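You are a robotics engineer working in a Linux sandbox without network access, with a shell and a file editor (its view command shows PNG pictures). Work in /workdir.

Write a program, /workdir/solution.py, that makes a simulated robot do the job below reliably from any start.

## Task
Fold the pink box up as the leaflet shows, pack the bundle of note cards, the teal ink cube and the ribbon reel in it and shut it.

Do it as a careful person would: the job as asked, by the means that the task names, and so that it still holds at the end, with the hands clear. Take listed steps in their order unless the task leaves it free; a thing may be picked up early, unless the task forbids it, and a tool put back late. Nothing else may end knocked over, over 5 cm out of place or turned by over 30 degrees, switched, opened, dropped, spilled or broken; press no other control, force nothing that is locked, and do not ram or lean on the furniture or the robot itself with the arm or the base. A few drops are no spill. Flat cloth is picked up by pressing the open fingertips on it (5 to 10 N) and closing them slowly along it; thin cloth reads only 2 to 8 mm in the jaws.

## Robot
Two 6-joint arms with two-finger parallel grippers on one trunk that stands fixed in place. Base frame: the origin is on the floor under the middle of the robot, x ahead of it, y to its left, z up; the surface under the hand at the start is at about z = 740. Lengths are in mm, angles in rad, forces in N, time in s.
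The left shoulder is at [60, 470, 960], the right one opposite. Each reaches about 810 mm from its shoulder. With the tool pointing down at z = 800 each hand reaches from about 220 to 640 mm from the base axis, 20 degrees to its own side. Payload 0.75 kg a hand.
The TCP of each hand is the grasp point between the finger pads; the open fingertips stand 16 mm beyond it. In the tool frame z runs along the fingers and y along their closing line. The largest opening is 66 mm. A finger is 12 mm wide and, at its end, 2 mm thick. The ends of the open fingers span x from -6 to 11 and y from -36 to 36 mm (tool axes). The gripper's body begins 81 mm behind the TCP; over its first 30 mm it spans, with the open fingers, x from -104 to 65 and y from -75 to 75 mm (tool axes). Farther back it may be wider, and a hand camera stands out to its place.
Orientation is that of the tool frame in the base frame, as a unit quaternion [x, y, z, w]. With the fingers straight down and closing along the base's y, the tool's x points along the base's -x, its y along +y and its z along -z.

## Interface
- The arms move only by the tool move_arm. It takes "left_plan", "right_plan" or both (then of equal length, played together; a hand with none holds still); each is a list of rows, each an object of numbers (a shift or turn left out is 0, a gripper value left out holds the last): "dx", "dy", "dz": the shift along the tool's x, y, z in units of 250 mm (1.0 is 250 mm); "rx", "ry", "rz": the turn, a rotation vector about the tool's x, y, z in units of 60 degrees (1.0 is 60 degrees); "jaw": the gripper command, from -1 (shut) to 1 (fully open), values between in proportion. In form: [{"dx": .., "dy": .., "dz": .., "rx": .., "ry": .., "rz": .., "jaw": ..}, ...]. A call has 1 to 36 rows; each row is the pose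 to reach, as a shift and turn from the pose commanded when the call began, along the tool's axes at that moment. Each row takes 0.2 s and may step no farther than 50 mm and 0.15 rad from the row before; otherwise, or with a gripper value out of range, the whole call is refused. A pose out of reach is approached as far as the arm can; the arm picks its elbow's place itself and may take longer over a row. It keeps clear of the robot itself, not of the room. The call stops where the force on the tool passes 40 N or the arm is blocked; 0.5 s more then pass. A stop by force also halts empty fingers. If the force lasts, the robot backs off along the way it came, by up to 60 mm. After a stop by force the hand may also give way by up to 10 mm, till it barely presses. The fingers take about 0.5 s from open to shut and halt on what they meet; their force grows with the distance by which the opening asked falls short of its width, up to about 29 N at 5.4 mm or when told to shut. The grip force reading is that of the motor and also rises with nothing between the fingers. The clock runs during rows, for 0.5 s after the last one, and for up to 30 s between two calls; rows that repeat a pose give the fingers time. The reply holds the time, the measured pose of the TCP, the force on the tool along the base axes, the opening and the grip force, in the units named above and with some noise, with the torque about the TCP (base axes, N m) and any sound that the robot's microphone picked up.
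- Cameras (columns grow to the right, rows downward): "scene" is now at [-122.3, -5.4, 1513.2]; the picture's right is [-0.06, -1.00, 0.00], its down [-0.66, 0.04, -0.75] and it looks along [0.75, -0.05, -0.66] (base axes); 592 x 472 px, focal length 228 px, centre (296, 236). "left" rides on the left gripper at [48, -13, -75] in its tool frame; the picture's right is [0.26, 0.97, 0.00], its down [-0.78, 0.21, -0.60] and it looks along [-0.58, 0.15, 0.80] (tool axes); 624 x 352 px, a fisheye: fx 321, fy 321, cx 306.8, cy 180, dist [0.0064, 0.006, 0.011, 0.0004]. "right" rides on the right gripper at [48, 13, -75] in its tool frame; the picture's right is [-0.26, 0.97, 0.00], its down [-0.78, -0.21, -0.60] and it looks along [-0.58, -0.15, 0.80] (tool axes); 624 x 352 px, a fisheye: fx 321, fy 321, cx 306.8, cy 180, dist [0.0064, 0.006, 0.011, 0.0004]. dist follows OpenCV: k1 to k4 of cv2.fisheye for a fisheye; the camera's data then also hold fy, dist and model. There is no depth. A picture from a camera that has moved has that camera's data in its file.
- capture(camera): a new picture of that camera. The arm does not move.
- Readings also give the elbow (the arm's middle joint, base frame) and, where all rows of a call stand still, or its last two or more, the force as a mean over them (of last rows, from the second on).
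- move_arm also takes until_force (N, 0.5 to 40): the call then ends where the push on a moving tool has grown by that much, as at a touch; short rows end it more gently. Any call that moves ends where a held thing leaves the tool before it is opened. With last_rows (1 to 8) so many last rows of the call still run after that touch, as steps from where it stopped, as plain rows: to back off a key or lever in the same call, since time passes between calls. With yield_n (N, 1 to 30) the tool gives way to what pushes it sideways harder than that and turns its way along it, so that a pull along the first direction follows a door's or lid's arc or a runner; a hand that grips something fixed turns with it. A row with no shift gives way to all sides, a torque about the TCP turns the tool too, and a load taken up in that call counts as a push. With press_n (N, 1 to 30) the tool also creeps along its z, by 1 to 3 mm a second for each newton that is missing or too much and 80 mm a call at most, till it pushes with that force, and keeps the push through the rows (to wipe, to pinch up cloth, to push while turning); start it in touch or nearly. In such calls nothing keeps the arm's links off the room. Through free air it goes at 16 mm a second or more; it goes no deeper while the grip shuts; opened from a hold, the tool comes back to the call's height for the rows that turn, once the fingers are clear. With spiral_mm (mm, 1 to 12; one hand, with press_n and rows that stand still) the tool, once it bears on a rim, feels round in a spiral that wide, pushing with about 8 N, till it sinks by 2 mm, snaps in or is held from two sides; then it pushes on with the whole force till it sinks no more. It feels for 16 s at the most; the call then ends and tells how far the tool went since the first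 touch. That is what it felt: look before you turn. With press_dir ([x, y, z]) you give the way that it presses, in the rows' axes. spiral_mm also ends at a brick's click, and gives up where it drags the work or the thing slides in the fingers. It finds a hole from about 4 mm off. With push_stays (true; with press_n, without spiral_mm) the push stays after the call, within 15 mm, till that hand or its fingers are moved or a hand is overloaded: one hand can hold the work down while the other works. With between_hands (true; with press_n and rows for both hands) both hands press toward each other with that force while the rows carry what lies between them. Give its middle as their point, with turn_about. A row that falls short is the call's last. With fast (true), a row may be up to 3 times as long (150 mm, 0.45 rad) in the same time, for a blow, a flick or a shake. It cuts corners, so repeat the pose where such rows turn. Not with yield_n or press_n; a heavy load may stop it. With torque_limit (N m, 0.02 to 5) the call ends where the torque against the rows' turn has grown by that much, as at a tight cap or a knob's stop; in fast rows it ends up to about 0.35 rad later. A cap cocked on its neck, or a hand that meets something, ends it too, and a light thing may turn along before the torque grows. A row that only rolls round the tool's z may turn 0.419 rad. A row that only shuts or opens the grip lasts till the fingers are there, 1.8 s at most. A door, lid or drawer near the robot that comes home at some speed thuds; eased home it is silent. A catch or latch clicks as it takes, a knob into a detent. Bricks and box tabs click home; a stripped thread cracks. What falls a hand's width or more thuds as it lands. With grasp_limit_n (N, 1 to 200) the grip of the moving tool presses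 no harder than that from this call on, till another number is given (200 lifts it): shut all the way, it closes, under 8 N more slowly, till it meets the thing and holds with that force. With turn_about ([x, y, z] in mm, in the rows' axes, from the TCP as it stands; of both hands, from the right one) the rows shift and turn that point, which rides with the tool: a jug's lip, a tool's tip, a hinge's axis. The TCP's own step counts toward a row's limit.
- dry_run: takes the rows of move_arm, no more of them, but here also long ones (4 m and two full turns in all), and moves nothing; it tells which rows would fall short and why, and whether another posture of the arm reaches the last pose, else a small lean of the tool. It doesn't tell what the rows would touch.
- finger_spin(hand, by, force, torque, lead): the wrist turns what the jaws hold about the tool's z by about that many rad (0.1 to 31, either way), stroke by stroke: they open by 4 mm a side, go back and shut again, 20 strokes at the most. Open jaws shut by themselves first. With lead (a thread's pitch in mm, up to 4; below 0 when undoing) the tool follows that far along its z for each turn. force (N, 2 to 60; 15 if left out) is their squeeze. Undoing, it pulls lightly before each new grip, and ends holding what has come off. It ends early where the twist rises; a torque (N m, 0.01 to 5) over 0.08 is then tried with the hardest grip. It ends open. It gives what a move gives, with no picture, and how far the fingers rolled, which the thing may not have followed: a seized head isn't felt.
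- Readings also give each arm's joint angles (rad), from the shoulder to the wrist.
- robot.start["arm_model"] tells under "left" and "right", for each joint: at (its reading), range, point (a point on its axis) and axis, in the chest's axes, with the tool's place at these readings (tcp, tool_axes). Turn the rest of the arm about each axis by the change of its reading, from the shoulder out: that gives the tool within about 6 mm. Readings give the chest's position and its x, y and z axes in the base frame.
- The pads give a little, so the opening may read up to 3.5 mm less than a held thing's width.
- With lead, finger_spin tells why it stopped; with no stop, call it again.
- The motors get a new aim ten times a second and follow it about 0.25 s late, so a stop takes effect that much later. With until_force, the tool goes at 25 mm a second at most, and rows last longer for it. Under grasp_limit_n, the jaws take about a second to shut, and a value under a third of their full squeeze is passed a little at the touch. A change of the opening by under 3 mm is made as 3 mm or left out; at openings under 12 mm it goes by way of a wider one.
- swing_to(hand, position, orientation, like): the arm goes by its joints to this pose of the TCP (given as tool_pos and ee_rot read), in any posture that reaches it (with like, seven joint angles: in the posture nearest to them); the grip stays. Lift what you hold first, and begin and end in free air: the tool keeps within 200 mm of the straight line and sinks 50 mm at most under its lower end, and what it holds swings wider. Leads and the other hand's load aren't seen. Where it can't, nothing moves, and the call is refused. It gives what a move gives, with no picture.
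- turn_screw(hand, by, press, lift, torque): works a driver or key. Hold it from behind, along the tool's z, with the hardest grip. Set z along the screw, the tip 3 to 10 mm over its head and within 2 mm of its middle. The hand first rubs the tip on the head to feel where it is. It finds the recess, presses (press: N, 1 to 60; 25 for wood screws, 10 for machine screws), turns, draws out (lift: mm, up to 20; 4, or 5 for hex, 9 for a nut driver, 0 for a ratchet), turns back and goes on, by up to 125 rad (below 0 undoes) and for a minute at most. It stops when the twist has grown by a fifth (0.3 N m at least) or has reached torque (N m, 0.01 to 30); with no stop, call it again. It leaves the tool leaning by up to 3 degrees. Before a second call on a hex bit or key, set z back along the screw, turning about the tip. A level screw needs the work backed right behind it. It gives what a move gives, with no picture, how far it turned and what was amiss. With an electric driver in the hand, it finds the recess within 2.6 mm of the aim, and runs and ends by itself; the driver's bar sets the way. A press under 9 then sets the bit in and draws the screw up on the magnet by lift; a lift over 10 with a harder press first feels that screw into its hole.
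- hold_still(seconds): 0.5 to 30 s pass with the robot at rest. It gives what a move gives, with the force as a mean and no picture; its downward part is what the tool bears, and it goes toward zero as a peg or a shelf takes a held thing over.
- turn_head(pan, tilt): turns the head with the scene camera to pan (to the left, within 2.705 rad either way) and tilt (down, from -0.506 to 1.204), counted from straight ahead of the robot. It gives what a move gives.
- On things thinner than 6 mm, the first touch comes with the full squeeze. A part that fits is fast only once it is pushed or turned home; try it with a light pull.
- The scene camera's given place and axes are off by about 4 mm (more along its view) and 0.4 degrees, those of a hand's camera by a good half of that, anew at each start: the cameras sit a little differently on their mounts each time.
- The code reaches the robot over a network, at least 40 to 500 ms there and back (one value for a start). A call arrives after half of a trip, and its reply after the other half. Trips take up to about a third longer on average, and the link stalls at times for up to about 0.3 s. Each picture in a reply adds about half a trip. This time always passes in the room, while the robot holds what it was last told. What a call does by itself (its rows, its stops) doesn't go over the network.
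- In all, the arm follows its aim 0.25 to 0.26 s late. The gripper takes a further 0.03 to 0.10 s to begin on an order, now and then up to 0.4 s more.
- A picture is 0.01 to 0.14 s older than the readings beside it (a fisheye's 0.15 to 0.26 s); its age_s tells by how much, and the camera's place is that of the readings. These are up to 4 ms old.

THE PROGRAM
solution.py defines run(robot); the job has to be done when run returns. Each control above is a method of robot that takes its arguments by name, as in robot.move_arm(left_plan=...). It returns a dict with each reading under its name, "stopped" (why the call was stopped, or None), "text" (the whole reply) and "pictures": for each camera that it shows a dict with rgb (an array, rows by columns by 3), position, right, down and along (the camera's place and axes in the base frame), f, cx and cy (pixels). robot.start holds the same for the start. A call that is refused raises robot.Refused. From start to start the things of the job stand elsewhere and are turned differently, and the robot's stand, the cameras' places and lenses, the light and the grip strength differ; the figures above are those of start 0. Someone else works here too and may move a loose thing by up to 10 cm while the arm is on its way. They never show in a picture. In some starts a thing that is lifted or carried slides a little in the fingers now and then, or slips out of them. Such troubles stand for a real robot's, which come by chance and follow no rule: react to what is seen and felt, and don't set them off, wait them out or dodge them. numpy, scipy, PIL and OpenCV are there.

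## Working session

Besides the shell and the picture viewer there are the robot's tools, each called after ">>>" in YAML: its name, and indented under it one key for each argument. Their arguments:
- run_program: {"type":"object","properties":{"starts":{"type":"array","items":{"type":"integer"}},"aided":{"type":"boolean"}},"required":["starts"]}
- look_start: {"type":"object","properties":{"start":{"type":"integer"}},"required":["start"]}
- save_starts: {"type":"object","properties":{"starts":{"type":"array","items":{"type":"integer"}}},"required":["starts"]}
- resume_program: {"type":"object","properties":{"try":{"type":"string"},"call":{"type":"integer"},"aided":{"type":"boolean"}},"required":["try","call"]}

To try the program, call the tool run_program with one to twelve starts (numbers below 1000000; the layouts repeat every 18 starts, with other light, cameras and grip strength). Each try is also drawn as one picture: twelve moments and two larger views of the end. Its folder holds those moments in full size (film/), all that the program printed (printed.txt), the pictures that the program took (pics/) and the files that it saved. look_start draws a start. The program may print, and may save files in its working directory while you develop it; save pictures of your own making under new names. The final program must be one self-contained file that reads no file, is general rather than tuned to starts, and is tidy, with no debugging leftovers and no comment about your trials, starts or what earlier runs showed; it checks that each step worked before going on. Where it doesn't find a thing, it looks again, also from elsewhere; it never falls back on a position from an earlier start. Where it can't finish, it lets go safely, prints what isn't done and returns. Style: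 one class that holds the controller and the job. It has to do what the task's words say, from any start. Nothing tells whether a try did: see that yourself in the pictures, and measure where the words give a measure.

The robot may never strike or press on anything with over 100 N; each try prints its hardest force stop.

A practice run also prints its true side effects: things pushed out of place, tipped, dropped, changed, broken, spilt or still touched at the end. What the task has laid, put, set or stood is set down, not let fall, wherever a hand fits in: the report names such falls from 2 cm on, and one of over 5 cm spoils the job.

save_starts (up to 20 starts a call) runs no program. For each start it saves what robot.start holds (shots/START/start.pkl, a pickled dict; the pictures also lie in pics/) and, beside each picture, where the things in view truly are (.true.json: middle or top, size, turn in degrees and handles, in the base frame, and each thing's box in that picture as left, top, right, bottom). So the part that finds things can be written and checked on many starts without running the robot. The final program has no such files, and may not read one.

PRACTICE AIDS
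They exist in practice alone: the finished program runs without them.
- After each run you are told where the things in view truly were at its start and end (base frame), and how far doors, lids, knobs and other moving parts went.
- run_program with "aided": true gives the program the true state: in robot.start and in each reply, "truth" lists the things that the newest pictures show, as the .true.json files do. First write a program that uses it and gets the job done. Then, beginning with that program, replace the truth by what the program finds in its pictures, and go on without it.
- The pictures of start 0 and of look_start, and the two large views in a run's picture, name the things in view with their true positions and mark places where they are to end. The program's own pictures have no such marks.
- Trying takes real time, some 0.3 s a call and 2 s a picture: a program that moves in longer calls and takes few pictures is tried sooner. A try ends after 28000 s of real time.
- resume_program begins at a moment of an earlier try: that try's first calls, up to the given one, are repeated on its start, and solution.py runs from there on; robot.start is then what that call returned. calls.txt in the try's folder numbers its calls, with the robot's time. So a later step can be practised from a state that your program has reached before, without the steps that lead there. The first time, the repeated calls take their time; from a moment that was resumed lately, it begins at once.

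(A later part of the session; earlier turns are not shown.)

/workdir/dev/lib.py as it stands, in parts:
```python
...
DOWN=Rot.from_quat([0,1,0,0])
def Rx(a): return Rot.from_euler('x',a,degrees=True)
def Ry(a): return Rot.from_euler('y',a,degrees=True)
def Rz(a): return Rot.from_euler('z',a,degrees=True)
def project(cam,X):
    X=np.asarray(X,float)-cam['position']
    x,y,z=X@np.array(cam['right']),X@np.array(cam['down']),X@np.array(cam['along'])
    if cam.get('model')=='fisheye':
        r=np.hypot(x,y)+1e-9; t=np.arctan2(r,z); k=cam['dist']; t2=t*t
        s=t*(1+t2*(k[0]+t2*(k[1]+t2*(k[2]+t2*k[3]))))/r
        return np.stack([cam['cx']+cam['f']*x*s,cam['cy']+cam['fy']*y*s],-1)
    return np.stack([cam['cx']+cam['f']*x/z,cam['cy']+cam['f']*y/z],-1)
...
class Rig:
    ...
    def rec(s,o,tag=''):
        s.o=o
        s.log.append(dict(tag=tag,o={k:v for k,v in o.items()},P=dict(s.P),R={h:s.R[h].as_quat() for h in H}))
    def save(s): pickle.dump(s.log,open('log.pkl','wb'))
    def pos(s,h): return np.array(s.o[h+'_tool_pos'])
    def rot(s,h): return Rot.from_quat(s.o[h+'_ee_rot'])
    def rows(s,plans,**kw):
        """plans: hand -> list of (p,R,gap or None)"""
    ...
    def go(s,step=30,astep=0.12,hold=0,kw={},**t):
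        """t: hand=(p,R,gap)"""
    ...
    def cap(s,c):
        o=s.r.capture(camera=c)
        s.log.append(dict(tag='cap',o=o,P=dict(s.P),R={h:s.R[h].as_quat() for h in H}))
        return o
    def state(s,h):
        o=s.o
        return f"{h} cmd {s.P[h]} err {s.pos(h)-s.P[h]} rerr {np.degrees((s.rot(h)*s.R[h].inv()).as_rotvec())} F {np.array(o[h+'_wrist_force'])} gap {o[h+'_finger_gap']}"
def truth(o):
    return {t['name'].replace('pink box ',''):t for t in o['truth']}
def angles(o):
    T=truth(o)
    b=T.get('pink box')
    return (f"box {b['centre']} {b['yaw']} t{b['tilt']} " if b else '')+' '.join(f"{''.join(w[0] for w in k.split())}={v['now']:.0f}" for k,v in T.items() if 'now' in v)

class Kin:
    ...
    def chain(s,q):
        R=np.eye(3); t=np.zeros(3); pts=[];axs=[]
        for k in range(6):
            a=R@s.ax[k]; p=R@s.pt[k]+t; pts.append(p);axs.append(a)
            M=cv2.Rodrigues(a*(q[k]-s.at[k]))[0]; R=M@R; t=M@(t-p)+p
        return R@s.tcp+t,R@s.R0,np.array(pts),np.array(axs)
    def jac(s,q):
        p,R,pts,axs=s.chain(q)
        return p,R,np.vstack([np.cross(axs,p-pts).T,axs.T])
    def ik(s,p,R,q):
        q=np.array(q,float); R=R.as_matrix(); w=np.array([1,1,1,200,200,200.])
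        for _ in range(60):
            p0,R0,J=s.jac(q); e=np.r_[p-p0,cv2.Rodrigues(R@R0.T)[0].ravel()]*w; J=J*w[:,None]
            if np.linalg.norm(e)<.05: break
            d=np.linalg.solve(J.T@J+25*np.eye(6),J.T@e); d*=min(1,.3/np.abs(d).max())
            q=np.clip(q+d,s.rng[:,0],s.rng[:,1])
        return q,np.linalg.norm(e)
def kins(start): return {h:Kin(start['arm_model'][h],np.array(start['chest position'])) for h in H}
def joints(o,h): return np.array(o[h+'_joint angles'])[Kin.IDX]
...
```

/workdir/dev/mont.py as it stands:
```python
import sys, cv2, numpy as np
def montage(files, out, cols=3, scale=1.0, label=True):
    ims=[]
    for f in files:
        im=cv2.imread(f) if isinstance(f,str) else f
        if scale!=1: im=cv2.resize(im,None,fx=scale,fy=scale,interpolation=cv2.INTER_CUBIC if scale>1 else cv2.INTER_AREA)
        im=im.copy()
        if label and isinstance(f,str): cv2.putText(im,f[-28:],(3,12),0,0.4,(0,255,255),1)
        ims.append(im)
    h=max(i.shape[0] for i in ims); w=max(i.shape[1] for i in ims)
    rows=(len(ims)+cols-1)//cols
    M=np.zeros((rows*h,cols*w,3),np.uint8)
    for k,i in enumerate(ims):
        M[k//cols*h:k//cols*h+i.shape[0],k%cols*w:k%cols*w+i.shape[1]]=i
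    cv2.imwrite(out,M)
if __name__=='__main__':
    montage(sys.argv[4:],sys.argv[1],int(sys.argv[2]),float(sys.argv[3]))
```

View /workdir/dev/v/a.png

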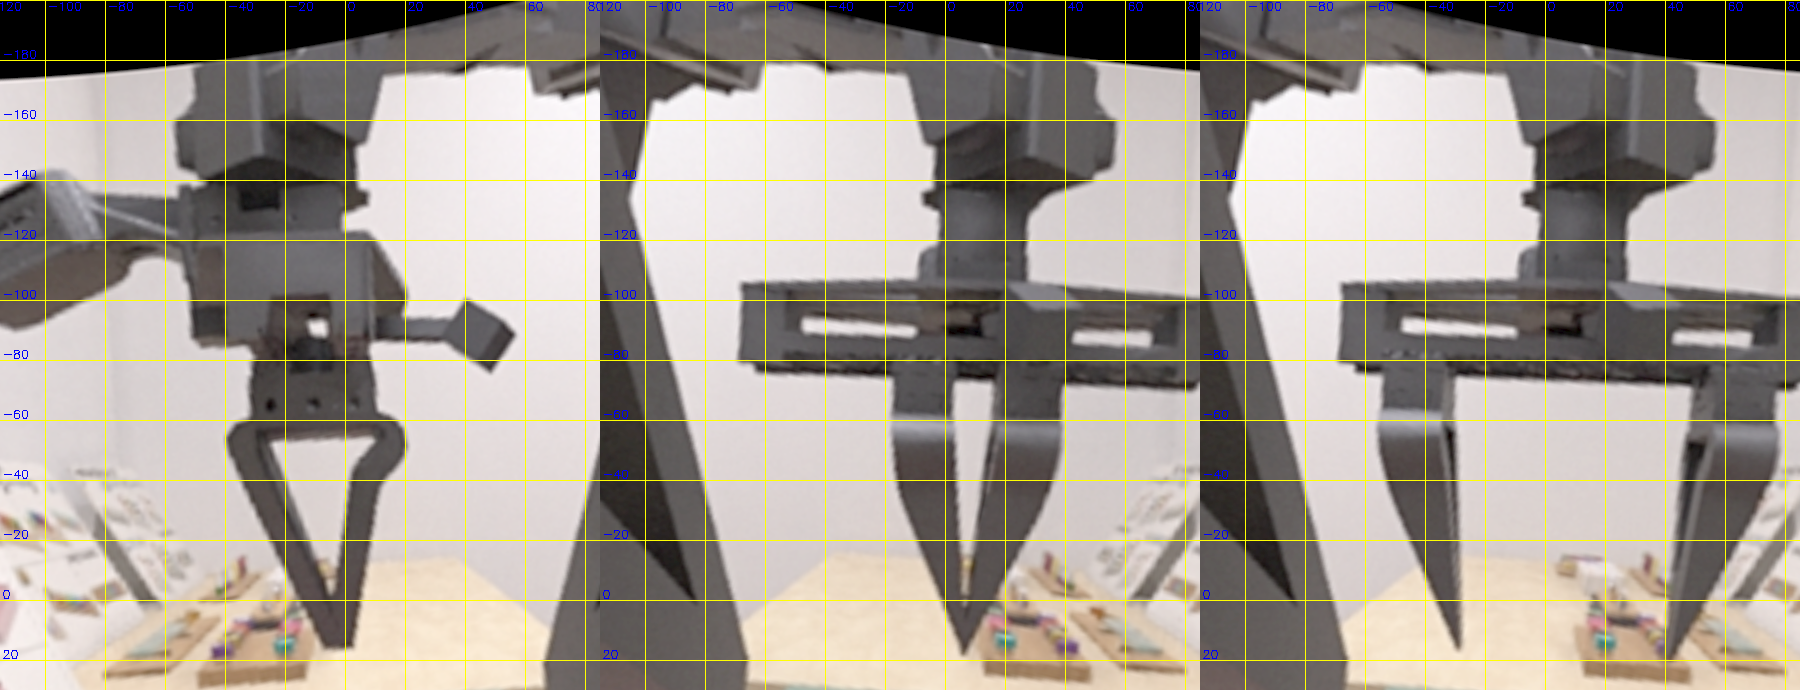

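```bash
cd /workdir/dev; cat > flat.py <<'E'
from lib import *
HALF=[(0,194),(33,194),(35,197),(66,197),(68,194),(85.5,194),(89,141.4),(92,139.5),(133,139.5),(143,118),(143,80),(145,79),(145,-79),(143,-80),(143,-118),(133,-139.5),(94.5,-139.5),(88,-143),(98,-147),(108,-155),(120,-170),(132,-191),(132,-265),(87.5,-281),(87.5,-288.5),(82,-289),(71,-333),(0,-333)]
def outline(half=HALF):
    h=np.array(half,float); return np.vstack([h,(h*[-1,1])[::-1][1:-1]])
def samples(poly,d=5):
    P=[];N=[];I=[]
    for i in range(len(poly)):
        a,b=poly[i],poly[(i+1)%len(poly)]; L=np.linalg.norm(b-a)
        if L<9: continue
        n=int(L/d); t=(b-a)/L
        for k in range(n):
            P.append(a+(b-a)*(k+.5)/n); N.append([-t[1],t[0]]); I.append((i,(k+.5)/n))
    return np.array(P),np.array(N),I
def pinkness(rgb):
    f=cv2.GaussianBlur(rgb.astype(np.float32),(0,0),.7)
    return (f[...,0]-f[...,1]), f.sum(-1)
def moved(cam,x,about):
    R=Rot.from_rotvec(x[3:]); c=dict(cam)
    c['position']=R.apply(cam['position']-about)+about+x[:3]
    for k in('right','down','along'): c[k]=R.apply(cam[k])
    return c
def samp(im,uv):
    return cv2.remap(im,uv[...,0].astype(np.float32),uv[...,1].astype(np.float32),cv2.INTER_LINEAR,borderValue=np.nan)
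def fit(cam,c,th,about,half=HALF,z=742.5):
    P,N,I=samples(outline(half)); B=Rz(th)
    X=B.apply(np.c_[P,0*P[:,0]])+[c[0],c[1],z]; N3=B.apply(np.c_[N,0*P[:,0]])
    pk,br=pinkness(cam['rgb']); x=np.zeros(6)
    for rng in (25,15,10,6,4,4):
        cc=moved(cam,x,about); p=project(cc,X); n=project(cc,X+N3)-p; t=project(cc,X+np.cross(N3,[0,0,1]))-p
        t/=np.linalg.norm(t,axis=1)[:,None]; nn=np.c_[-t[:,1],t[:,0]]; nn*=np.sign((nn*n).sum(1))[:,None]
        s=np.arange(-rng-3,rng+3.1,.5); uv=p[:,None]+nn[:,None]*s[None,:,None]
        v=samp(pk,uv)
        a,b=v[:,:-12],v[:,12:]; mid=v[:,4:-8]-v[:,8:-4]
        ok=(a>25)&(b<-10); sc=np.where(ok,mid,0); sc[np.isnan(sc)]=0
        k=sc.argmax(1); good=sc.max(1)>10
        w=np.where(np.abs(np.arange(sc.shape[1])[None]-k[:,None])<=3,np.nan_to_num(mid).clip(0)**2,0); off=(w*s[6:-6]).sum(1)/(w.sum(1)+1e-9)
        q=p+nn*off[:,None]
        for it in range(4):
            f=lambda x:((project(moved(cam,x,about),X[good])-q[good])*nn[good]).sum(1)
            r=f(x); J=np.array([(f(x+e)-r)/e.sum() for e in np.diag([.1]*3+[1e-3]*3)]).T
            wt=1/(1+(r/(rng/6))**2); pr=1/np.array([15]*3+[.1]*3)**2
            A=J.T@(J*wt[:,None])+np.diag(pr); x=x-np.linalg.solve(A,J.T@(wt*r)+pr*x)
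    res=np.full(len(X),np.nan); res[good]=-r/np.abs((n*nn).sum(1))[good]
    return x,good.sum(),np.median(np.abs(r)),np.sqrt(np.diag(np.linalg.inv(A))),res,I
if __name__=='__main__':
    import sys
    L=pickle.load(open(sys.argv[1]+'/log.pkl','rb')); RES=[]
    for i,l in enumerate(L):
        if l['tag']!='cap': continue
        (h,cam),=l['o']['pictures'].items(); o=L[i-1]['o']; b=truth(l['o']).get('pink box')
        if b is None: continue
        about=np.array(o[h+'_tool_pos']) if h!='scene' else cam['position']
        x,n,m,sd,res,I=fit(cam,b['centre'],b['yaw']-180,about)
        R=Rot.from_quat(o[h+'_ee_rot']) if h!='scene' else Rot.identity()
        print(h,about,'dp',x[:3],'dr',np.degrees(x[3:]),'tool dr',R.inv().apply(np.degrees(x[3:])),n,round(m,2),sd[:3],joints(o,h) if h!='scene' else '')
        if h!='scene': RES.append(res)
    RES=np.array(RES); poly=outline(); idx=np.array([i for i,_ in I]); fr=np.array([f for _,f in I])
    for e in sorted(set(idx)):
        print(poly[e],poly[(e+1)%len(poly)],[round(float(np.nanmedian(RES[:,(idx==e)&s])),1) for s in(fr<.5,fr>=.5)])
E
python3 flat.py ../runs/005_start4 2>/dev/null
```

```text
right [356.  -26.3 974.3] dp [-0.2  0.5 -1.9] dr [-0.1 -0.6 -0.1] tool dr [ 0.  -0.6  0.1] 206 0.09 [0.7 0.6 0.4] [0.9 1.  0.3 0.3 2.  1. ]
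right [ 360.2 -188.   961.4] dp [-0.3 -3.3 -2.6] dr [-0.  -0.8  0.2] tool dr [ 0.1 -0.8 -0.2] 176 0.1 [0.8 0.5 0.3] [0.7 0.4 1.4 0.2 1.6 0.6]
right [ 362.8 -315.7  964.3] dp [-2.  -3.  -3.9] dr [-0.4 -1.1  0.3] tool dr [ 0.5 -1.1 -0.2] 139 0.16 [1.4 1.  0.6] [0.4 0.2 1.7 0.1 1.6 0.4]
right [ 318.1 -319.1  885.4] dp [-1.3 -3.9 -3.2] dr [-0.3 -0.9  0.6] tool dr [ 0.5 -0.9 -0.5] 159 0.16 [0.5 0.7 0.5] [0.4 0.2 2.  0.1 1.3 0.4]
right [ 462.2 -315.8  923.3] dp [ 0.6 -0.  -4. ] dr [-1.4 -0.4  0.1] tool dr [ 1.3 -0.4  0.4] 65 0.08 [7.1 5.4 1. ] [0.3 0.5 1.3 0.1 1.6 0.3]
right [ 461.7 -188.7  924.8] dp [-2.8 -3.  -2.5] dr [-0.2 -1.3  0.2] tool dr [ 0.3 -1.3 -0.1] 123 0.11 [1.1 0.6 0.3] [0.5 0.7 1.  0.2 1.7 0.5]
right [ 463.4 -112.4  923.4] dp [-1.6 -1.7 -2.1] dr [-0.1 -1.  -0. ] tool dr [ 0.1 -1.   0. ] 126 0.06 [0.8 0.8 0.3] [0.7 1.1 0.3 0.2 2.  0.7]
right [ 314.9 -114.2  877.1] dp [-1.1 -2.7 -2.1] dr [-0.  -0.8  0.4] tool dr [ 0.1 -0.8 -0.3] 192 0.21 [0.3 0.4 0.2] [0.8 0.5 1.4 0.2 1.4 0.8]
right [ 358.7 -210.5  952.9] dp [-3.  -3.8 -3. ] dr [ 0.2 -1.4  0.8] tool dr [-0.3 -1.4 -0.7] 139 0.08 [1.  1.  0.5] [ 0.8  0.1  1.8 -0.2  1.1  0.8]
right [ 374.8 -210.1  901.5] dp [-3.2 -3.1 -2.9] dr [ 0.2 -1.3  0.9] tool dr [-0.3 -1.3 -0.8] 124 0.09 [0.7 0.7 0.4] [ 0.8  0.2  1.9 -0.2  0.9  0.8]
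right [ 376.3 -211.3  897.6] dp [-0.5 -2.6 -2.5] dr [ 0.1 -1.2  0.8] tool dr [ 0.9 -0.9 -0.8] 151 0.08 [1.3 0.8 0.7] [ 0.8  0.2  1.9 -0.2  0.9 -0.2]
right [ 375.3 -211.7  896.7] dp [-2.3 -0.2 -2.1] dr [ 0.  -0.8  0.7] tool dr [-0.8 -0.3 -0.7] 120 0.1 [1.1 0.4 0.5] [ 0.8  0.2  1.9 -0.2  0.9  1.9]
right [ 377.3 -210.3  899.3] dp [-6.4 -2.  -3. ] dr [-1.2 -0.8 -0.2] tool dr [ 1.2 -0.6 -0.6] 88 0.04 [6.2 5.4 5.5] [ 0.4  0.1  2.2  1.1  0.6 -0.6]
right [ 375.2 -212.4  895.3] dp [-5. -5. -3.] dr [ 0.3 -1.6  1.9] tool dr [-0.7 -2.3 -0.8] 66 0.06 [6.4 3.3 1.4] [ 0.9  0.5  1.6 -0.5  1.4  1.1]
right [ 376.5 -212.9  885.1] dp [-4.7 -2.1 -3.8] dr [ 0.3 -0.7  1.7] tool dr [-1.3 -0.7 -1.1] 143 0.07 [1.  0.9 0.4] [ 1.   0.2  2.2 -1.1  0.6  1.8]
scene [-125.     3.3 1508. ] dp [8.1 3.5 0.9] dr [-0.5  0.6  0.5] tool dr [-0.5  0.6  0.5] 283 0.06 [2.7 5.4 3.3] 
left [400.2  57.4 924.3] dp [-1.2 -3.9 -2.5] dr [-2.9 -1.7 -3.4] tool dr [ 1.4 -1.6  4.3] 94 0.06 [2.6 0.9 0.8] [0.8 1.1 0.3 0.3 2.  0.9]
left [399.   -1.8 887.9] dp [-1.  -2.7 -3.2] dr [-0.9 -0.7 -4. ] tool dr [ 1.3 -0.8  3.9] 69 0.03 [3.1 3.3 2.1] [ 1.   0.9  0.6 -0.1  1.5  1. ]
left [405.3  -4.7 846.2] dp [-0.6 -4.2 -2.7] dr [-0.6 -0.6 -3.9] tool dr [ 1.  -0.6  3.8] 67 0.03 [2.6 2.6 1.5] [ 1.   0.9  0.8 -0.1  1.4  1. ]
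left [405.7  -3.8 842.2] dp [ 0.1 -1.  -3.2] dr [-0.7 -0.5 -3.7] tool dr [1.  0.6 3.6] 85 0.1 [1.7 0.5 0.2] [ 1.   0.9  0.8 -0.1  1.4  2. ]
left [406.6  -3.5 840.1] dp [-4.1 -5.9 -3.2] dr [-0.5 -0.8 -3.8] tool dr [-0.3 -1.2  3.7] 146 0.08 [0.5 0.5 0.3] [ 1.   1.   0.8 -0.1  1.4 -0. ]
left [407.1  -1.7 842. ] dp [-2.8 -5.3 -3.7] dr [-0.5 -0.2 -4.1] tool dr [ 0.3 -1.6  3.8] 98 0.06 [0.9 1.5 1.1] [ 1.   1.2  0.3 -0.3  1.7  0.3]
left [406.6  -3.2 843.7] dp [-2.6 -8.5 -1.9] dr [-1.9 -3.  -1.4] tool dr [-0.5 -1.   3.6] 142 0.06 [1.  0.7 0.4] [ 0.7  1.   0.9  0.9  1.4 -0.3]
left [403.6   1.3 821.9] dp [-1.9 -5.3  1. ] dr [ 0.3 -3.1 -2.3] tool dr [-0.5 -1.1  3.7] 116 0.05 [1.  0.7 0.9] [ 0.8  0.7  1.5  0.7  0.5 -0.3]
[  0. 194.] [ 33. 194.] [-0.0, 0.0]
[ 35. 197.] [ 66. 197.] [-0.0, -0.0]
[ 68. 194.] [ 85.5 194. ] [0.0, -0.0]
[ 85.5 194. ] [ 89.  141.4] [0.2, -0.0]
[ 92.  139.5] [133.  139.5] [-0.1, 0.0]
[133.  139.5] [143. 118.] [0.1, 0.5]
[143. 118.] [143.  80.] [0.1, 0.0]
[145.  79.] [145. -79.] [-0.0, -0.1]
[143. -80.] [ 143. -118.] [-0.1, -0.0]
[ 143. -118.] [ 133.  -139.5] [0.1, -0.1]
[ 133.  -139.5] [  94.5 -139.5] [0.0, 0.0]
[  88. -143.] [  98. -147.] [1.0, 1.4]
[  98. -147.] [ 108. -155.] [1.7, 1.7]
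[ 108. -155.] [ 120. -170.] [1.3, 1.0]
[ 120. -170.] [ 132. -191.] [0.5, -0.0]
[ 132. -191.] [ 132. -265.] [-0.0, -0.0]
[ 132. -265.] [  87.5 -281. ] [-0.2, 0.5]
[  82. -289.] [  71. -333.] [-0.0, -0.4]
[  71. -333.] [   0. -333.] [0.0, 0.1]
[   0. -333.] [ -71. -333.] [0.1, 0.0]
[ -71. -333.] [ -82. -289.] [-0.4, 0.0]
[ -87.5 -281. ] [-132. -265.] [0.6, -0.0]
[-132. -265.] [-132. -191.] [-0.0, -0.0]
[-132. -191.] [-120. -170.] [0.1, 0.6]
[-120. -170.] [-108. -155.] [0.9, 1.4]
[-108. -155.] [ -98. -147.] [1.9, 1.8]
[ -98. -147.] [ -88. -143.] [1.7, 1.3]
[ -94.5 -139.5] [-133.  -139.5] [0.1, 0.1]
[-133.  -139.5] [-143. -118.] [-0.0, 0.3]
[-143. -118.] [-143.  -80.] [-0.1, -0.1]
[-145.  -79.] [-145.   79.] [-0.1, -0.0]
[-143.   80.] [-143.  118.] [-0.0, 0.0]
[-143.  118.] [-133.   139.5] [0.4, 0.0]
[-133.   139.5] [-92.  139.5] [-0.1, -0.2]
[-89.  141.4] [-85.5 194. ] [0.0, 0.3]
[-85.5 194. ] [-68. 194.] [0.1, -0.0]
[-66. 197.] [-35. 197.] [0.0, -0.0]
[-33. 194.] [  0. 194.] [-0.0, -0.1]
```

```bash
cd /workdir; cat > solution.py <<'E'
import sys; sys.path.insert(0,'/workdir/dev')
from lib import *
def run(robot):
    g=Rig(robot); K=kins(robot.start); rng=np.random.default_rng(1)
    Q={h:joints(g.o,h) for h in H}
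    for i in range(70):
        t={}
        for h,sg in(('left',1),('right',-1)):
            while True:
                if i%5==0:
                    p=np.array([rng.uniform(300,480),sg*rng.uniform(130,300),rng.uniform(880,960)])
                    R=Rx(-sg*rng.uniform(-5,40))*Ry(rng.uniform(-30,10))*Rz(rng.uniform(-40,40))*DOWN
                else:
                    d=rng.normal(size=3); p=g.P[h]+d/np.linalg.norm(d)*rng.choice([3,8,20]); R=g.R[h]
                q,e=K[h].ik(p,R,Q[h])
                if e<.2 and q[2]>.5 and abs(q[4])>.3 and q[4]<1.95: break
            Q[h]=q; t[h]=(p,R)
        o=g.go(**t,hold=1); g.log[-1]['q']=dict(Q)
        if 'reach' in o['text'] : print(i,o['text'])
    g.save()
E
```

```text
(no output)
```

>>> run_program:
  starts: [4,12]

```text
start 4: the program ran to its end; ended at 96 s after 70 calls; force stops 0; side effects: none; picture: runs/007_start4/film.png
truly, at the start (base frame, mm): pink box middle [409.0, -77.0, 741.0], turned -179.0 degrees; bundle of note cards middle [350.0, 214.0, 757.0], turned 105.0 degrees; pink box inside top [409.0, -79.0, 743.0], turned -179.0 degrees; teal ink cube middle [439.0, 238.0, 757.0], turned 105.0 degrees; ribbon reel middle [512.0, 258.0, 757.0], turned 105.0 degrees; folded yellow t-shirt middle [431.0, 461.0, 792.0], turned -90.0 degrees; folded yellow t-shirt middle [437.0, 455.0, 771.0], turned -89.0 degrees; order board middle [425.0, 235.0, 744.0], turned 105.0 degrees; pink box right side middle [291.0, -79.0, 741.0], turned to 0.0 degrees (shut 90.0, open 0.0); pink box right front ear middle [289.0, 28.0, 741.0], turned to -0.0 degrees (shut 90.0, open 0.0); folded yellow t-shirt middle [440.0, 459.0, 750.0], turned -91.0 degrees; pink box front wall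 middle [407.0, 31.0, 741.0], turned to -0.0 degrees (shut 90.0, open 0.0); pink box right back ear middle [293.0, -187.0, 741.0], turned to 0.0 degrees (shut 90.0, open 0.0); pink box wall top middle [406.0, 61.0, 741.0], turned to -0.0 degrees (shut 90.0, open 0.0); pink box inner wall middle [406.0, 91.0, 741.0], turned to -0.0 degrees (shut 90.0, open 0.0); pink box back wall middle [411.0, -185.0, 741.0], turned to -0.0 degrees (shut 90.0, open 0.0)
truly, at the end (base frame, mm): pink box middle [409.0, -77.0, 741.0], turned -179.0 degrees; bundle of note cards middle [350.0, 214.0, 757.0], turned 105.0 degrees; pink box inside top [409.0, -79.0, 743.0], turned -179.0 degrees; teal ink cube middle [439.0, 238.0, 757.0], turned 105.0 degrees; ribbon reel middle [512.0, 258.0, 757.0], turned 105.0 degrees; pink box lid middle [412.0, -288.0, 741.0], turned to 0.0 degrees (shut 90.0, open 0.0); order board middle [425.0, 235.0, 744.0], turned 105.0 degrees; pink box back wall middle [411.0, -185.0, 741.0], turned to -0.0 degrees (shut 90.0, open 0.0); pink box left lid wing middle [520.0, -290.0, 741.0], turned to 0.0 degrees (shut 90.0, open 0.0); pink box lid flap middle [414.0, -387.0, 741.0], turned to 0.0 degrees (shut 90.0, open 0.0); pink box right lid wing middle [305.0, -293.0, 741.0], turned to 0.0 degrees (shut 90.0, open 0.0); pink box left back ear middle [529.0, -182.0, 741.0], turned to 0.0 degrees (shut 90.0, open 0.0); pink box inner wall middle [406.0, 91.0, 741.0], turned to -0.0 degrees (shut 90.0, open 0.0); pink box right back ear middle [293.0, -187.0, 741.0], turned to 0.0 degrees (shut 90.0, open 0.0); pink box wall top middle [406.0, 61.0, 741.0], turned to -0.0 degrees (shut 90.0, open 0.0); pink box front wall middle [407.0, 31.0, 741.0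], turned to -0.0 degrees (shut 90.0, open 0.0)
truly, parts that move: pink box right side turns from 90 (shut) to 0 (open) degrees: 0 at the start, 0 to 0 on the way, 0 at the end; pink box right front ear turns from 90 (shut) to 0 (open) degrees: -0 at the start, -0 to -0 on the way, -0 at the end; pink box front wall turns from 90 (shut) to 0 (open) degrees: -0 at the start, -0 to -0 on the way, -0 at the end; pink box right back ear turns from 90 (shut) to 0 (open) degrees: 0 at the start, 0 to 0 on the way, 0 at the end; pink box wall top turns from 90 (shut) to 0 (open) degrees: -0 at the start, -0 to -0 on the way, -0 at the end; pink box inner wall turns from 90 (shut) to 0 (open) degrees: -0 at the start, -0 to -0 on the way, -0 at the end; pink box back wall turns from 90 (shut) to 0 (open) degrees: -0 at the start, -0 to -0 on the way, -0 at the end; pink box left back ear turns from 90 (shut) to 0 (open) degrees: 0 at the start, 0 to 0 on the way, 0 at the end

start 12: the program ran to its end; ended at 88 s after 70 calls; force stops 0; side effects: none; picture: runs/007_start12/film.png
truly, at the start (base frame, mm): pink box middle [354.0, 5.0, 741.0], turned -156.0 degrees; bundle of note cards middle [514.0, 237.0, 757.0], turned -111.0 degrees; pink box inside top [355.0, 3.0, 743.0], turned -156.0 degrees; teal ink cube middle [428.0, 270.0, 757.0], turned -111.0 degrees; ribbon reel middle [357.0, 297.0, 757.0], turned -111.0 degrees; pink box back wall middle [398.0, -94.0, 741.0], turned to -0.0 degrees (shut 90.0, open 0.0); pink box right side middle [246.0, -42.0, 741.0], turned to -0.0 degrees (shut 90.0, open 0.0); pink box left side middle [462.0, 52.0, 741.0], turned to 0.0 degrees (shut 90.0, open 0.0); pink box front wall middle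 [311.0, 104.0, 741.0], turned to -0.0 degrees (shut 90.0, open 0.0); pink box right back ear middle [289.0, -141.0, 741.0], turned to 0.0 degrees (shut 90.0, open 0.0); pink box left back ear middle [505.0, -46.0, 741.0], turned to 0.0 degrees (shut 90.0, open 0.0); folded yellow t-shirt middle [381.0, 511.0, 792.0], turned -90.0 degrees; pink box wall top middle [299.0, 132.0, 741.0], turned to -0.0 degrees (shut 90.0, open 0.0); pink box right front ear middle [203.0, 56.0, 741.0], turned to -0.0 degrees (shut 90.0, open 0.0); pink box left front ear middle [419.0, 151.0, 741.0], turned to -0.0 degrees (shut 90.0, open 0.0); folded yellow t-shirt middle [387.0, 505.0, 771.0], turned -89.0 degrees
truly, at the end (base frame, mm): pink box middle [354.0, 5.0, 741.0], turned -156.0 degrees; bundle of note cards middle [514.0, 237.0, 757.0], turned -111.0 degrees; pink box inside top [355.0, 3.0, 743.0], turned -156.0 degrees; teal ink cube middle [428.0, 270.0, 757.0], turned -111.0 degrees; ribbon reel middle [357.0, 297.0, 757.0], turned -111.0 degrees; pink box lid flap middle [478.0, -279.0, 741.0], turned to 0.0 degrees (shut 90.0, open 0.0); pink box right lid wing middle [342.0, -235.0, 741.0], turned to 0.0 degrees (shut 90.0, open 0.0); pink box lid middle [439.0, -189.0, 741.0], turned to 0.0 degrees (shut 90.0, open 0.0); order board middle [442.0, 265.0, 744.0], turned -111.0 degrees; pink box left front ear middle [419.0, 151.0, 741.0], turned to -0.0 degrees (shut 90.0, open 0.0); pink box inner wall middle [287.0, 158.0, 741.0], turned to -0.0 degrees (shut 90.0, open 0.0); pink box wall top middle [299.0, 132.0, 741.0], turned to -0.0 degrees (shut 90.0, open 0.0); pink box front wall middle [311.0, 104.0, 741.0], turned to -0.0 degrees (shut 90.0, open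 0.0); pink box left lid wing middle [539.0, -149.0, 741.0], turned to 0.0 degrees (shut 90.0, open 0.0); pink box back wall middle [398.0, -94.0, 741.0], turned to -0.0 degrees (shut 90.0, open 0.0); pink box right back ear middle [289.0, -141.0, 741.0], turned to 0.0 degrees (shut 90.0, open 0.0)
truly, parts that move: pink box back wall turns from 90 (shut) to 0 (open) degrees: -0 at the start, -0 to -0 on the way, -0 at the end; pink box right side turns from 90 (shut) to 0 (open) degrees: -0 at the start, -0 to -0 on the way, -0 at the end; pink box left side turns from 90 (shut) to 0 (open) degrees: 0 at the start, 0 to 0 on the way, 0 at the end; pink box front wall turns from 90 (shut) to 0 (open) degrees: -0 at the start, -0 to -0 on the way, -0 at the end; pink box right back ear turns from 90 (shut) to 0 (open) degrees: 0 at the start, 0 to 0 on the way, 0 at the end; pink box left back ear turns from 90 (shut) to 0 (open) degrees: 0 at the start, 0 to 0 on the way, 0 at the end; pink box wall top turns from 90 (shut) to 0 (open) degrees: -0 at the start, -0 to -0 on the way, -0 at the end; pink box right front ear turns from 90 (shut) to 0 (open) degrees: -0 at the start, -0 to -0 on the way, -0 at the end
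```

```bash
cd /workdir/dev; python3 - <<'E'
from lib import *
ims=[]
for st in (4,12):
  L=pickle.load(open(f'../runs/007_start{st}/log.pkl','rb')); s=pickle.load(open(f'../shots/{st}/start.pkl','rb')); K=kins(s)
  for h in H:
    qc=np.array([l['q'][h] for l in L]); q=np.array([joints(l['o'],h) for l in L])
    e=(qc-q)*1000; dq=np.diff(qc,axis=0,prepend=qc[:1])*1000
    tau=np.array([K[h].jac(a)[2].T@np.r_[l['o'][h+'_wrist_force'],np.array(l['o'][h+'_wrist_torque'])*1000] for a,l in zip(q,L)])/1000
    print(st,h,'start F',s[h+'_wrist_force'])
    row=[]
    for j in range(6):
        k=np.polyfit(e[:,j]/1000,tau[:,j],1)
        print(' j',j,'e+',np.median(e[dq[:,j]>25,j]).round(1),'e-',np.median(e[dq[:,j]<-25,j]).round(1),'kp',k.round(2),'res',np.std(np.polyval(k,e[:,j]/1000)-tau[:,j]).round(3))
        im=np.full((240,300,3),255,np.uint8); cv2.line(im,(150,0),(150,240),(200,200,200)); cv2.line(im,(0,120),(300,120),(200,200,200))
        for a,b in zip(dq[:,j],e[:,j]): cv2.circle(im,(int(150+np.clip(a,-70,70)*2),int(120-b*3)),2,(0,0,200),-1)
        ims.append(im)
from mont import montage
montage(ims,'v/a.png',6)
E
```

```text
4 left start F [-0.8, 0.7, 0.3]
 j 0 e+ 1.1 e- -3.9 kp [-89.6  -0.1] res 0.644
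 j 1 e+ 10.4 e- -23.8 kp [-6.3  0.3] res 0.862
 j 2 e+ 7.6 e- -8.0 kp [-394.1   -0. ] res 1.307
 j 3 e+ 2.1 e- 3.3 kp [-1.7 -0. ] res 0.319
 j 4 e+ 4.8 e- -4.3 kp [81.4 -0.2] res 1.874
 j 5 e+ -1.6 e- -2.7 kp [0.6 0. ] res 0.051
4 right start F [-0.6, -0.2, -0.1]
 j 0 e+ 3.1 e- -1.9 kp [-49.5  -0. ] res 0.634
 j 1 e+ 15.4 e- -15.6 kp [-27.3   0.5] res 1.211
 j 2 e+ 3.6 e- -10.3 kp [-347.1   -0.9] res 1.527
 j 3 e+ -12.2 e- -9.8 kp [5.1 0.1] res 0.269
 j 4 e+ 2.1 e- -2.7 kp [125.4  -0. ] res 1.612
 j 5 e+ 7.5 e- 4.5 kp [-0.7  0. ] res 0.041
12 left start F [-0.5, 0.1, 0.1]
 j 0 e+ 0.8 e- -3.6 kp [-68.8  -0.1] res 0.828
 j 1 e+ 8.7 e- -28.0 kp [-4.5  0.2] res 1.021
 j 2 e+ 10.1 e- -9.0 kp [-402.2    0.5] res 1.461
 j 3 e+ 3.4 e- 3.1 kp [ 3.2 -0. ] res 0.369
 j 4 e+ 4.1 e- -7.6 kp [110.1  -0.2] res 2.061
 j 5 e+ 0.5 e- -5.7 kp [-0.8 -0. ] res 0.054
12 right start F [0.3, 0.4, 0.6]
 j 0 e+ 4.8 e- 0.7 kp [-41.4   0. ] res 0.627
 j 1 e+ 19.9 e- -8.2 kp [-9.3  0.6] res 1.118
 j 2 e+ 2.5 e- -14.7 kp [-350.9   -2.3] res 1.148
 j 3 e+ -6.3 e- -13.2 kp [8.9 0.1] res 0.27
 j 4 e+ 4.8 e- -4.6 kp [168.1  -0.2] res 1.55
 j 5 e+ 8.2 e- 9.5 kp [ 2. -0.] res 0.048
```

View /workdir/dev/v/a.png

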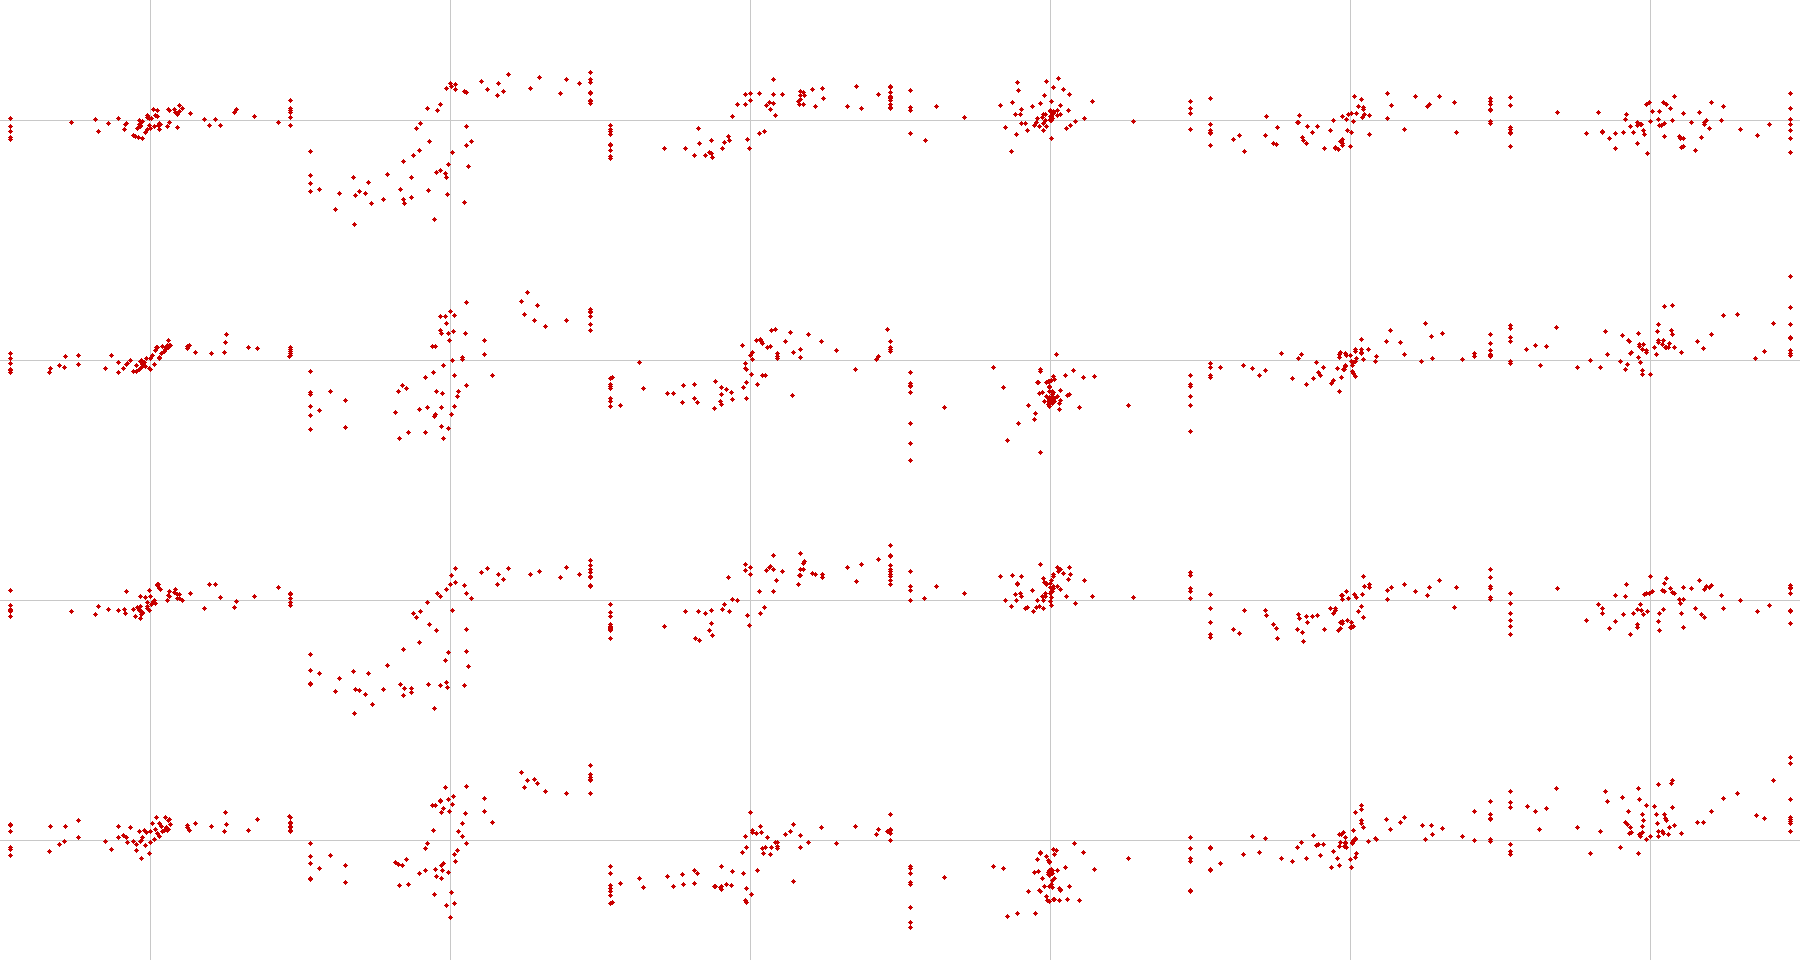

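```bash
cd /workdir/dev; cat > play.py <<'E'
from lib import *
from scipy.optimize import least_squares
for st in (4,12):
  L=pickle.load(open(f'../runs/007_start{st}/log.pkl','rb')); s=pickle.load(open(f'../shots/{st}/start.pkl','rb')); K=kins(s)
  for h in H:
    P0=np.array(s[h+'_tool_pos']); R0=Rot.from_quat(s[h+'_ee_rot'])
    q=np.array([joints(l['o'],h) for l in L])
    qc0=np.array([l['q'][h] for l in L])
    Js=[K[h].jac(a)[2] for a in qc0]
    # gravity proxies: horizontal lever of elbow, wrist and tool about joints
    def grav(a):
        p,R,pts,axs=K[h].chain(a); m=[(0.8,(pts[1]+pts[2])/2,1),(0.5,(pts[2]+pts[4])/2,2),(0.9,pts[4]+(p-pts[4])*.4,5)]
        return np.array([sum(np.cross(x-pts[j],[0,0,-9.81*w])@axs[j] for w,x,k in m if k>=j) for j in range(6)])/1000
    G=np.array([grav(a) for a in q])
    def model(x):
        D=Rot.from_rotvec(x[3:6]/1000); qc=[]
        for l,J,a in zip(L,Js,qc0):
            dp=x[:3]+D.apply(l['P'][h]-P0)-(l['P'][h]-P0)
            qc.append(a+np.linalg.solve(J,np.r_[dp,x[3:6]/1000]))
        qc=np.array(qc); y=joints(s,h); out=[]
        for a,gg in zip(qc,G):
            b=np.abs(x[6:12])/1000; a=a+gg*x[12:18]/1000
            y=np.clip(y,a-b,a+b); out.append(y)
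        return np.array(out),qc
    r=least_squares(lambda x:np.r_[((model(x)[0]-q)*1000*[2,1,1,.5,.5,.5]).ravel(),x[12:]*.1],np.r_[np.zeros(6),3,16,8,2,5,2,np.zeros(6)])
    y,qc=model(r.x)
    print(st,h,'dp',r.x[:3],'dr',r.x[3:6],'expected',(DOWN*R0.inv()).as_rotvec()*1000,'play',r.x[6:12],'sag',r.x[12:],'res',np.std(y-q,0)*1000)
    ep=np.array([J[:3]@(a-b) for J,a,b in zip(Js,y,q)]); print('   pos res',ep.std(0))
    F=np.array([l['o'][h+'_wrist_force'] for l in L]); T=np.array([l['o'][h+'_wrist_torque'] for l in L])
    for nm,sg in (('F only',0),('+T',1),('-T',-1)):
        tau=np.array([J.T@np.r_[f,sg*t*1000] for J,f,t in zip(Js,F,T)])/1000
        print('   ',nm,[(round(np.polyfit((qc-q)[:,j],tau[:,j],1)[0]),round(np.corrcoef((qc-q)[:,j],tau[:,j])[0,1],2)) for j in range(6)])
E
python3 play.py 2>/dev/null | sed 's/np.float64//g'
```

```text
4 left dp [ 0.6 -0.5  8.2] dr [ -9.7 -18.5   1.4] expected [-6. -8.  0.] play [ 1.7 15.7  7.9  1.6  3.8  1.4] sag [ -0.    3.5   3.9   4.2 -14.1  -0.5] res [2.4 6.9 2.5 3.5 4.  4.6]
   pos res [0.9 0.8 2.6]
    F only [(-106, (-0.42)), (-3, (-0.04)), (-404, (-0.93)), (5, (0.06)), (134, (0.36)), (0, (0.14))]
    +T [(-89, (-0.38)), (-8, (-0.15)), (-389, (-0.93)), (-6, (-0.08)), (95, (0.27)), (1, (0.07))]
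    -T [(-123, (-0.44)), (3, (0.04)), (-418, (-0.93)), (15, (0.17)), (174, (0.44)), (-1, (-0.06))]
4 right dp [ 0.2 -0.1  4.2] dr [11.6 -3.5 -0.5] expected [10. -6. -2.] play [ 2.7 15.1  6.4  2.2  3.3  3.2] sag [ 0.   0.6  1.8 -5.  17.   0.1] res [1.6 7.4 4.1 2.8 3.  3.3]
   pos res [1.2 0.9 3.2]
    F only [(-64, (-0.28)), (-26, (-0.25)), (-389, (-0.89)), (19, (0.23)), (200, (0.47)), (0, (0.23))]
    +T [(-55, (-0.26)), (-27, (-0.3)), (-367, (-0.89)), (9, (0.11)), (145, (0.36)), (1, (0.08))]
    -T [(-74, (-0.29)), (-25, (-0.2)), (-410, (-0.89)), (29, (0.33)), (254, (0.54)), (-1, (-0.07))]
12 left dp [-0.4  0.2  3.4] dr [ -4.3 -12.2  -0.9] expected [-4. -8.  0.] play [ 2.1 18.8  9.   2.2  5.6  2.9] sag [-0.   4.   0.1  9.7 10.7 -0. ] res [1.9 3.2 3.4 2.1 3.3 3.4]
   pos res [0.9 0.7 1.4]
    F only [(-89, (-0.28)), (0, (-0.0)), (-422, (-0.93)), (19, (0.17)), (180, (0.45)), (0, (0.02))]
    +T [(-77, (-0.26)), (-8, (-0.13)), (-401, (-0.93)), (5, (0.04)), (127, (0.35)), (1, (0.07))]
    -T [(-102, (-0.29)), (7, (0.09)), (-444, (-0.93)), (34, (0.28)), (233, (0.54)), (-1, (-0.07))]
12 right dp [-0.  -0.1 13.7] dr [ 21.7 -13.3  -1.5] expected [12. -8. -4.] play [ 2.8 16.   7.8  1.9  3.6  2.6] sag [ -0.    3.5   2.9   6.3 -10.1   0.1] res [2.2 3.1 3.7 3.6 3.4 5. ]
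   pos res [1.  0.7 1.3]
    F only [(-63, (-0.32)), (-5, (-0.05)), (-371, (-0.93)), (27, (0.41)), (254, (0.63)), (0, (-0.05))]
    +T [(-56, (-0.31)), (-9, (-0.1)), (-354, (-0.93)), (18, (0.29)), (212, (0.56)), (2, (0.24))]
    -T [(-70, (-0.33)), (-1, (-0.01)), (-388, (-0.93)), (37, (0.49)), (296, (0.68)), (-2, (-0.24))]
```

```bash
cd /workdir; cat > dev/rig.py <<'E'
from lib import *
import flat
PLAY=np.array([2.3,15.5,7.5,1.8,4.,2.5])/1000
TIP=np.array([3,0,16.])
class Rig2(Rig):
    def __init__(s,robot,model=None):
        super().__init__(robot); s.K=kins(robot.start if 'arm_model' in robot.start else model)
        s.q={h:joints(s.o,h) for h in H}; s.bias={h:np.zeros(6) for h in H}
        s.cal={h:(np.zeros(3),Rot.identity()) for h in H}   # true = read + dp ; Rtrue = Rread*dR
        s.gap={h:s.o[h+'_finger_gap'] for h in H}
        s.T={h:s.tip(h) for h in H}
        s.box(s.o)
    def box(s,o):
        b=truth(o).get('pink box')
        if b: s.c=np.array([*b['centre'][:2],740.]); s.B=Rz(b['yaw']-180)
    def W(s,*p): return s.c+s.B.apply(p)
    def tip(s,h):
        R=s.rot(h)*s.cal[h][1]; return s.pos(h)+s.cal[h][0]+R.apply(TIP),R
    def btip(s,h): return s.B.inv().apply(s.tip(h)[0]-s.c)
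    def sync(s,h,p=None,R=None):
        p=s.pos(h) if p is None else np.array(p,float); R=s.rot(h) if R is None else R
        o=s.r.swing_to(hand=h,position=[float(a) for a in p],orientation=[float(a) for a in R.as_quat()])
        s.P[h],s.R[h]=p,R; s.rec(o,'swing'); s.q[h]=joints(o,h); s.T[h]=s.tip(h); return o
    def ikt(s,h,p,R,q):
        q,e=s.K[h].ik(p-R.apply(TIP)-s.cal[h][0],R*s.cal[h][1].inv(),q)
        if e>1: raise RuntimeError(f'{h} unreachable {p} {e:.0f} {np.round(q,2).tolist()}')
        return q
    def path(s,step=20,astep=.11,hold=0,relax=True,kw={},**t):
        """t: hand -> list of (tip position in box frame, rotation in box frame, gap); same length"""
        m=len(next(iter(t.values()))); D={h:[] for h in t}
        for i in range(m):
            n=1; seg={}
            for h,v in t.items():
                p,R,g=(list(v[i])+[None,None])[:3]; p0,R0=s.T[h]
                p=p0 if p is None else s.W(*p); R=R0 if R is None else s.B*R
                w=(R0.inv()*R).as_rotvec(); g=s.gap[h] if g is None else g
                seg[h]=(p0,R0,p,w,s.gap[h],g); s.T[h]=(p,R); s.gap[h]=g
                n=max(n,int(np.ceil(max(np.linalg.norm(p-p0)/step,np.linalg.norm(w)/astep))))
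            for h,(p0,R0,p,w,g0,g) in seg.items():
                D[h]+=[(p0+(p-p0)*k/n,R0*Rot.from_rotvec(w*k/n),g0+(g-g0)*k/n) for k in range(1,n+1)]
        plans={}
        for h,d in D.items():
            q=joints(s.o,h); qp=s.q[h]; sg=np.zeros(6); pl=[]
            def pose(qc,g):
                p,R,_,_=s.K[h].chain(qc); return (p,Rot.from_matrix(R),g)
            for p,R,g in d+[d[-1]]*(1+hold):
                q=s.ikt(h,p,R,qp); sg=np.clip(sg+(q-qp)/(.25*PLAY+.001),-1,1); qp=q
                pl.append(pose(q+s.bias[h]+PLAY*sg,g))
            if relax: pl.append(pose(q+s.bias[h],g))
            s.q[h]=q; plans[h]=pl
        o=s.rows(plans,**kw)
        for l in o['text'].split('\n'):
            if not l.startswith(('left_','right_','chest','head','t:','right joints','left joints')): print('  !!',l)
        return o
    def to(s,h,p=None,R=None,g=None,**k): return s.path(**{h:[(p,R,g)]},**k)
    def fix(s,h,n=2,tol=.8):
        for _ in range(n):
            if np.linalg.norm(s.tip(h)[0]-s.T[h][0])<tol: break
            s.q[h]=joints(s.o,h); s.path(**{h:[(None,)]})
    def look(s,h):
        o=s.cap(h); s.box(o); cam=o['pictures'][h]
        x,n,m,sd,_,_=flat.fit(cam,s.c,s.B.as_euler('zyx',degrees=True)[0],s.pos(h))
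        R=s.rot(h); s.cal[h]=(x[:3],R.inv()*Rot.from_rotvec(x[3:])*R); s.T[h]=s.tip(h); s.q[h]=joints(s.o,h)
        print('look',h,x[:3],np.degrees(x[3:]),n,round(m,2),sd[:3])
    def say(s,tag,*hs):
        print(tag,*[f"| {h[0]} {s.btip(h)} e {s.B.inv().apply(s.tip(h)[0]-s.T[h][0])} F {s.B.inv().apply(s.o[h+'_wrist_force']).round(0)} g{s.o[h+'_finger_gap']:.0f}" for h in hs],'|',' '.join(a for a in angles(s.o).split() if not a.endswith(('=0','=-0'))))
E
cat > solution.py <<'E'
import sys; sys.path.insert(0,'/workdir/dev')
from rig import *
def run(robot):
    g=Rig2(robot)
    for h in H:
        o=g.sync(h,g.pos(h)+[0,0,-30],DOWN); print(g.state(h),o['t'])
    h='right'
    g.to(h,(-80,-50,120),Ry(20)*DOWN,66); g.say('a',h); g.fix(h); g.say('a',h); g.look(h)
    g.to(h,(-100,0,60),Rz(-90)*DOWN,66); g.say('b',h); g.fix(h); g.say('b',h);g.look(h)
    g.to(h,(0,-50,30),DOWN,0); g.say('b',h); g.fix(h); g.say('b',h)
    for z in (20,12,8,6,4,2,0,-3,-6,-10,-15,-20,-10,0,10):
        g.to(h,(0,-50,z),relax=False); g.say(z,h)
    g.save()
E
```

```text
(no output)
```

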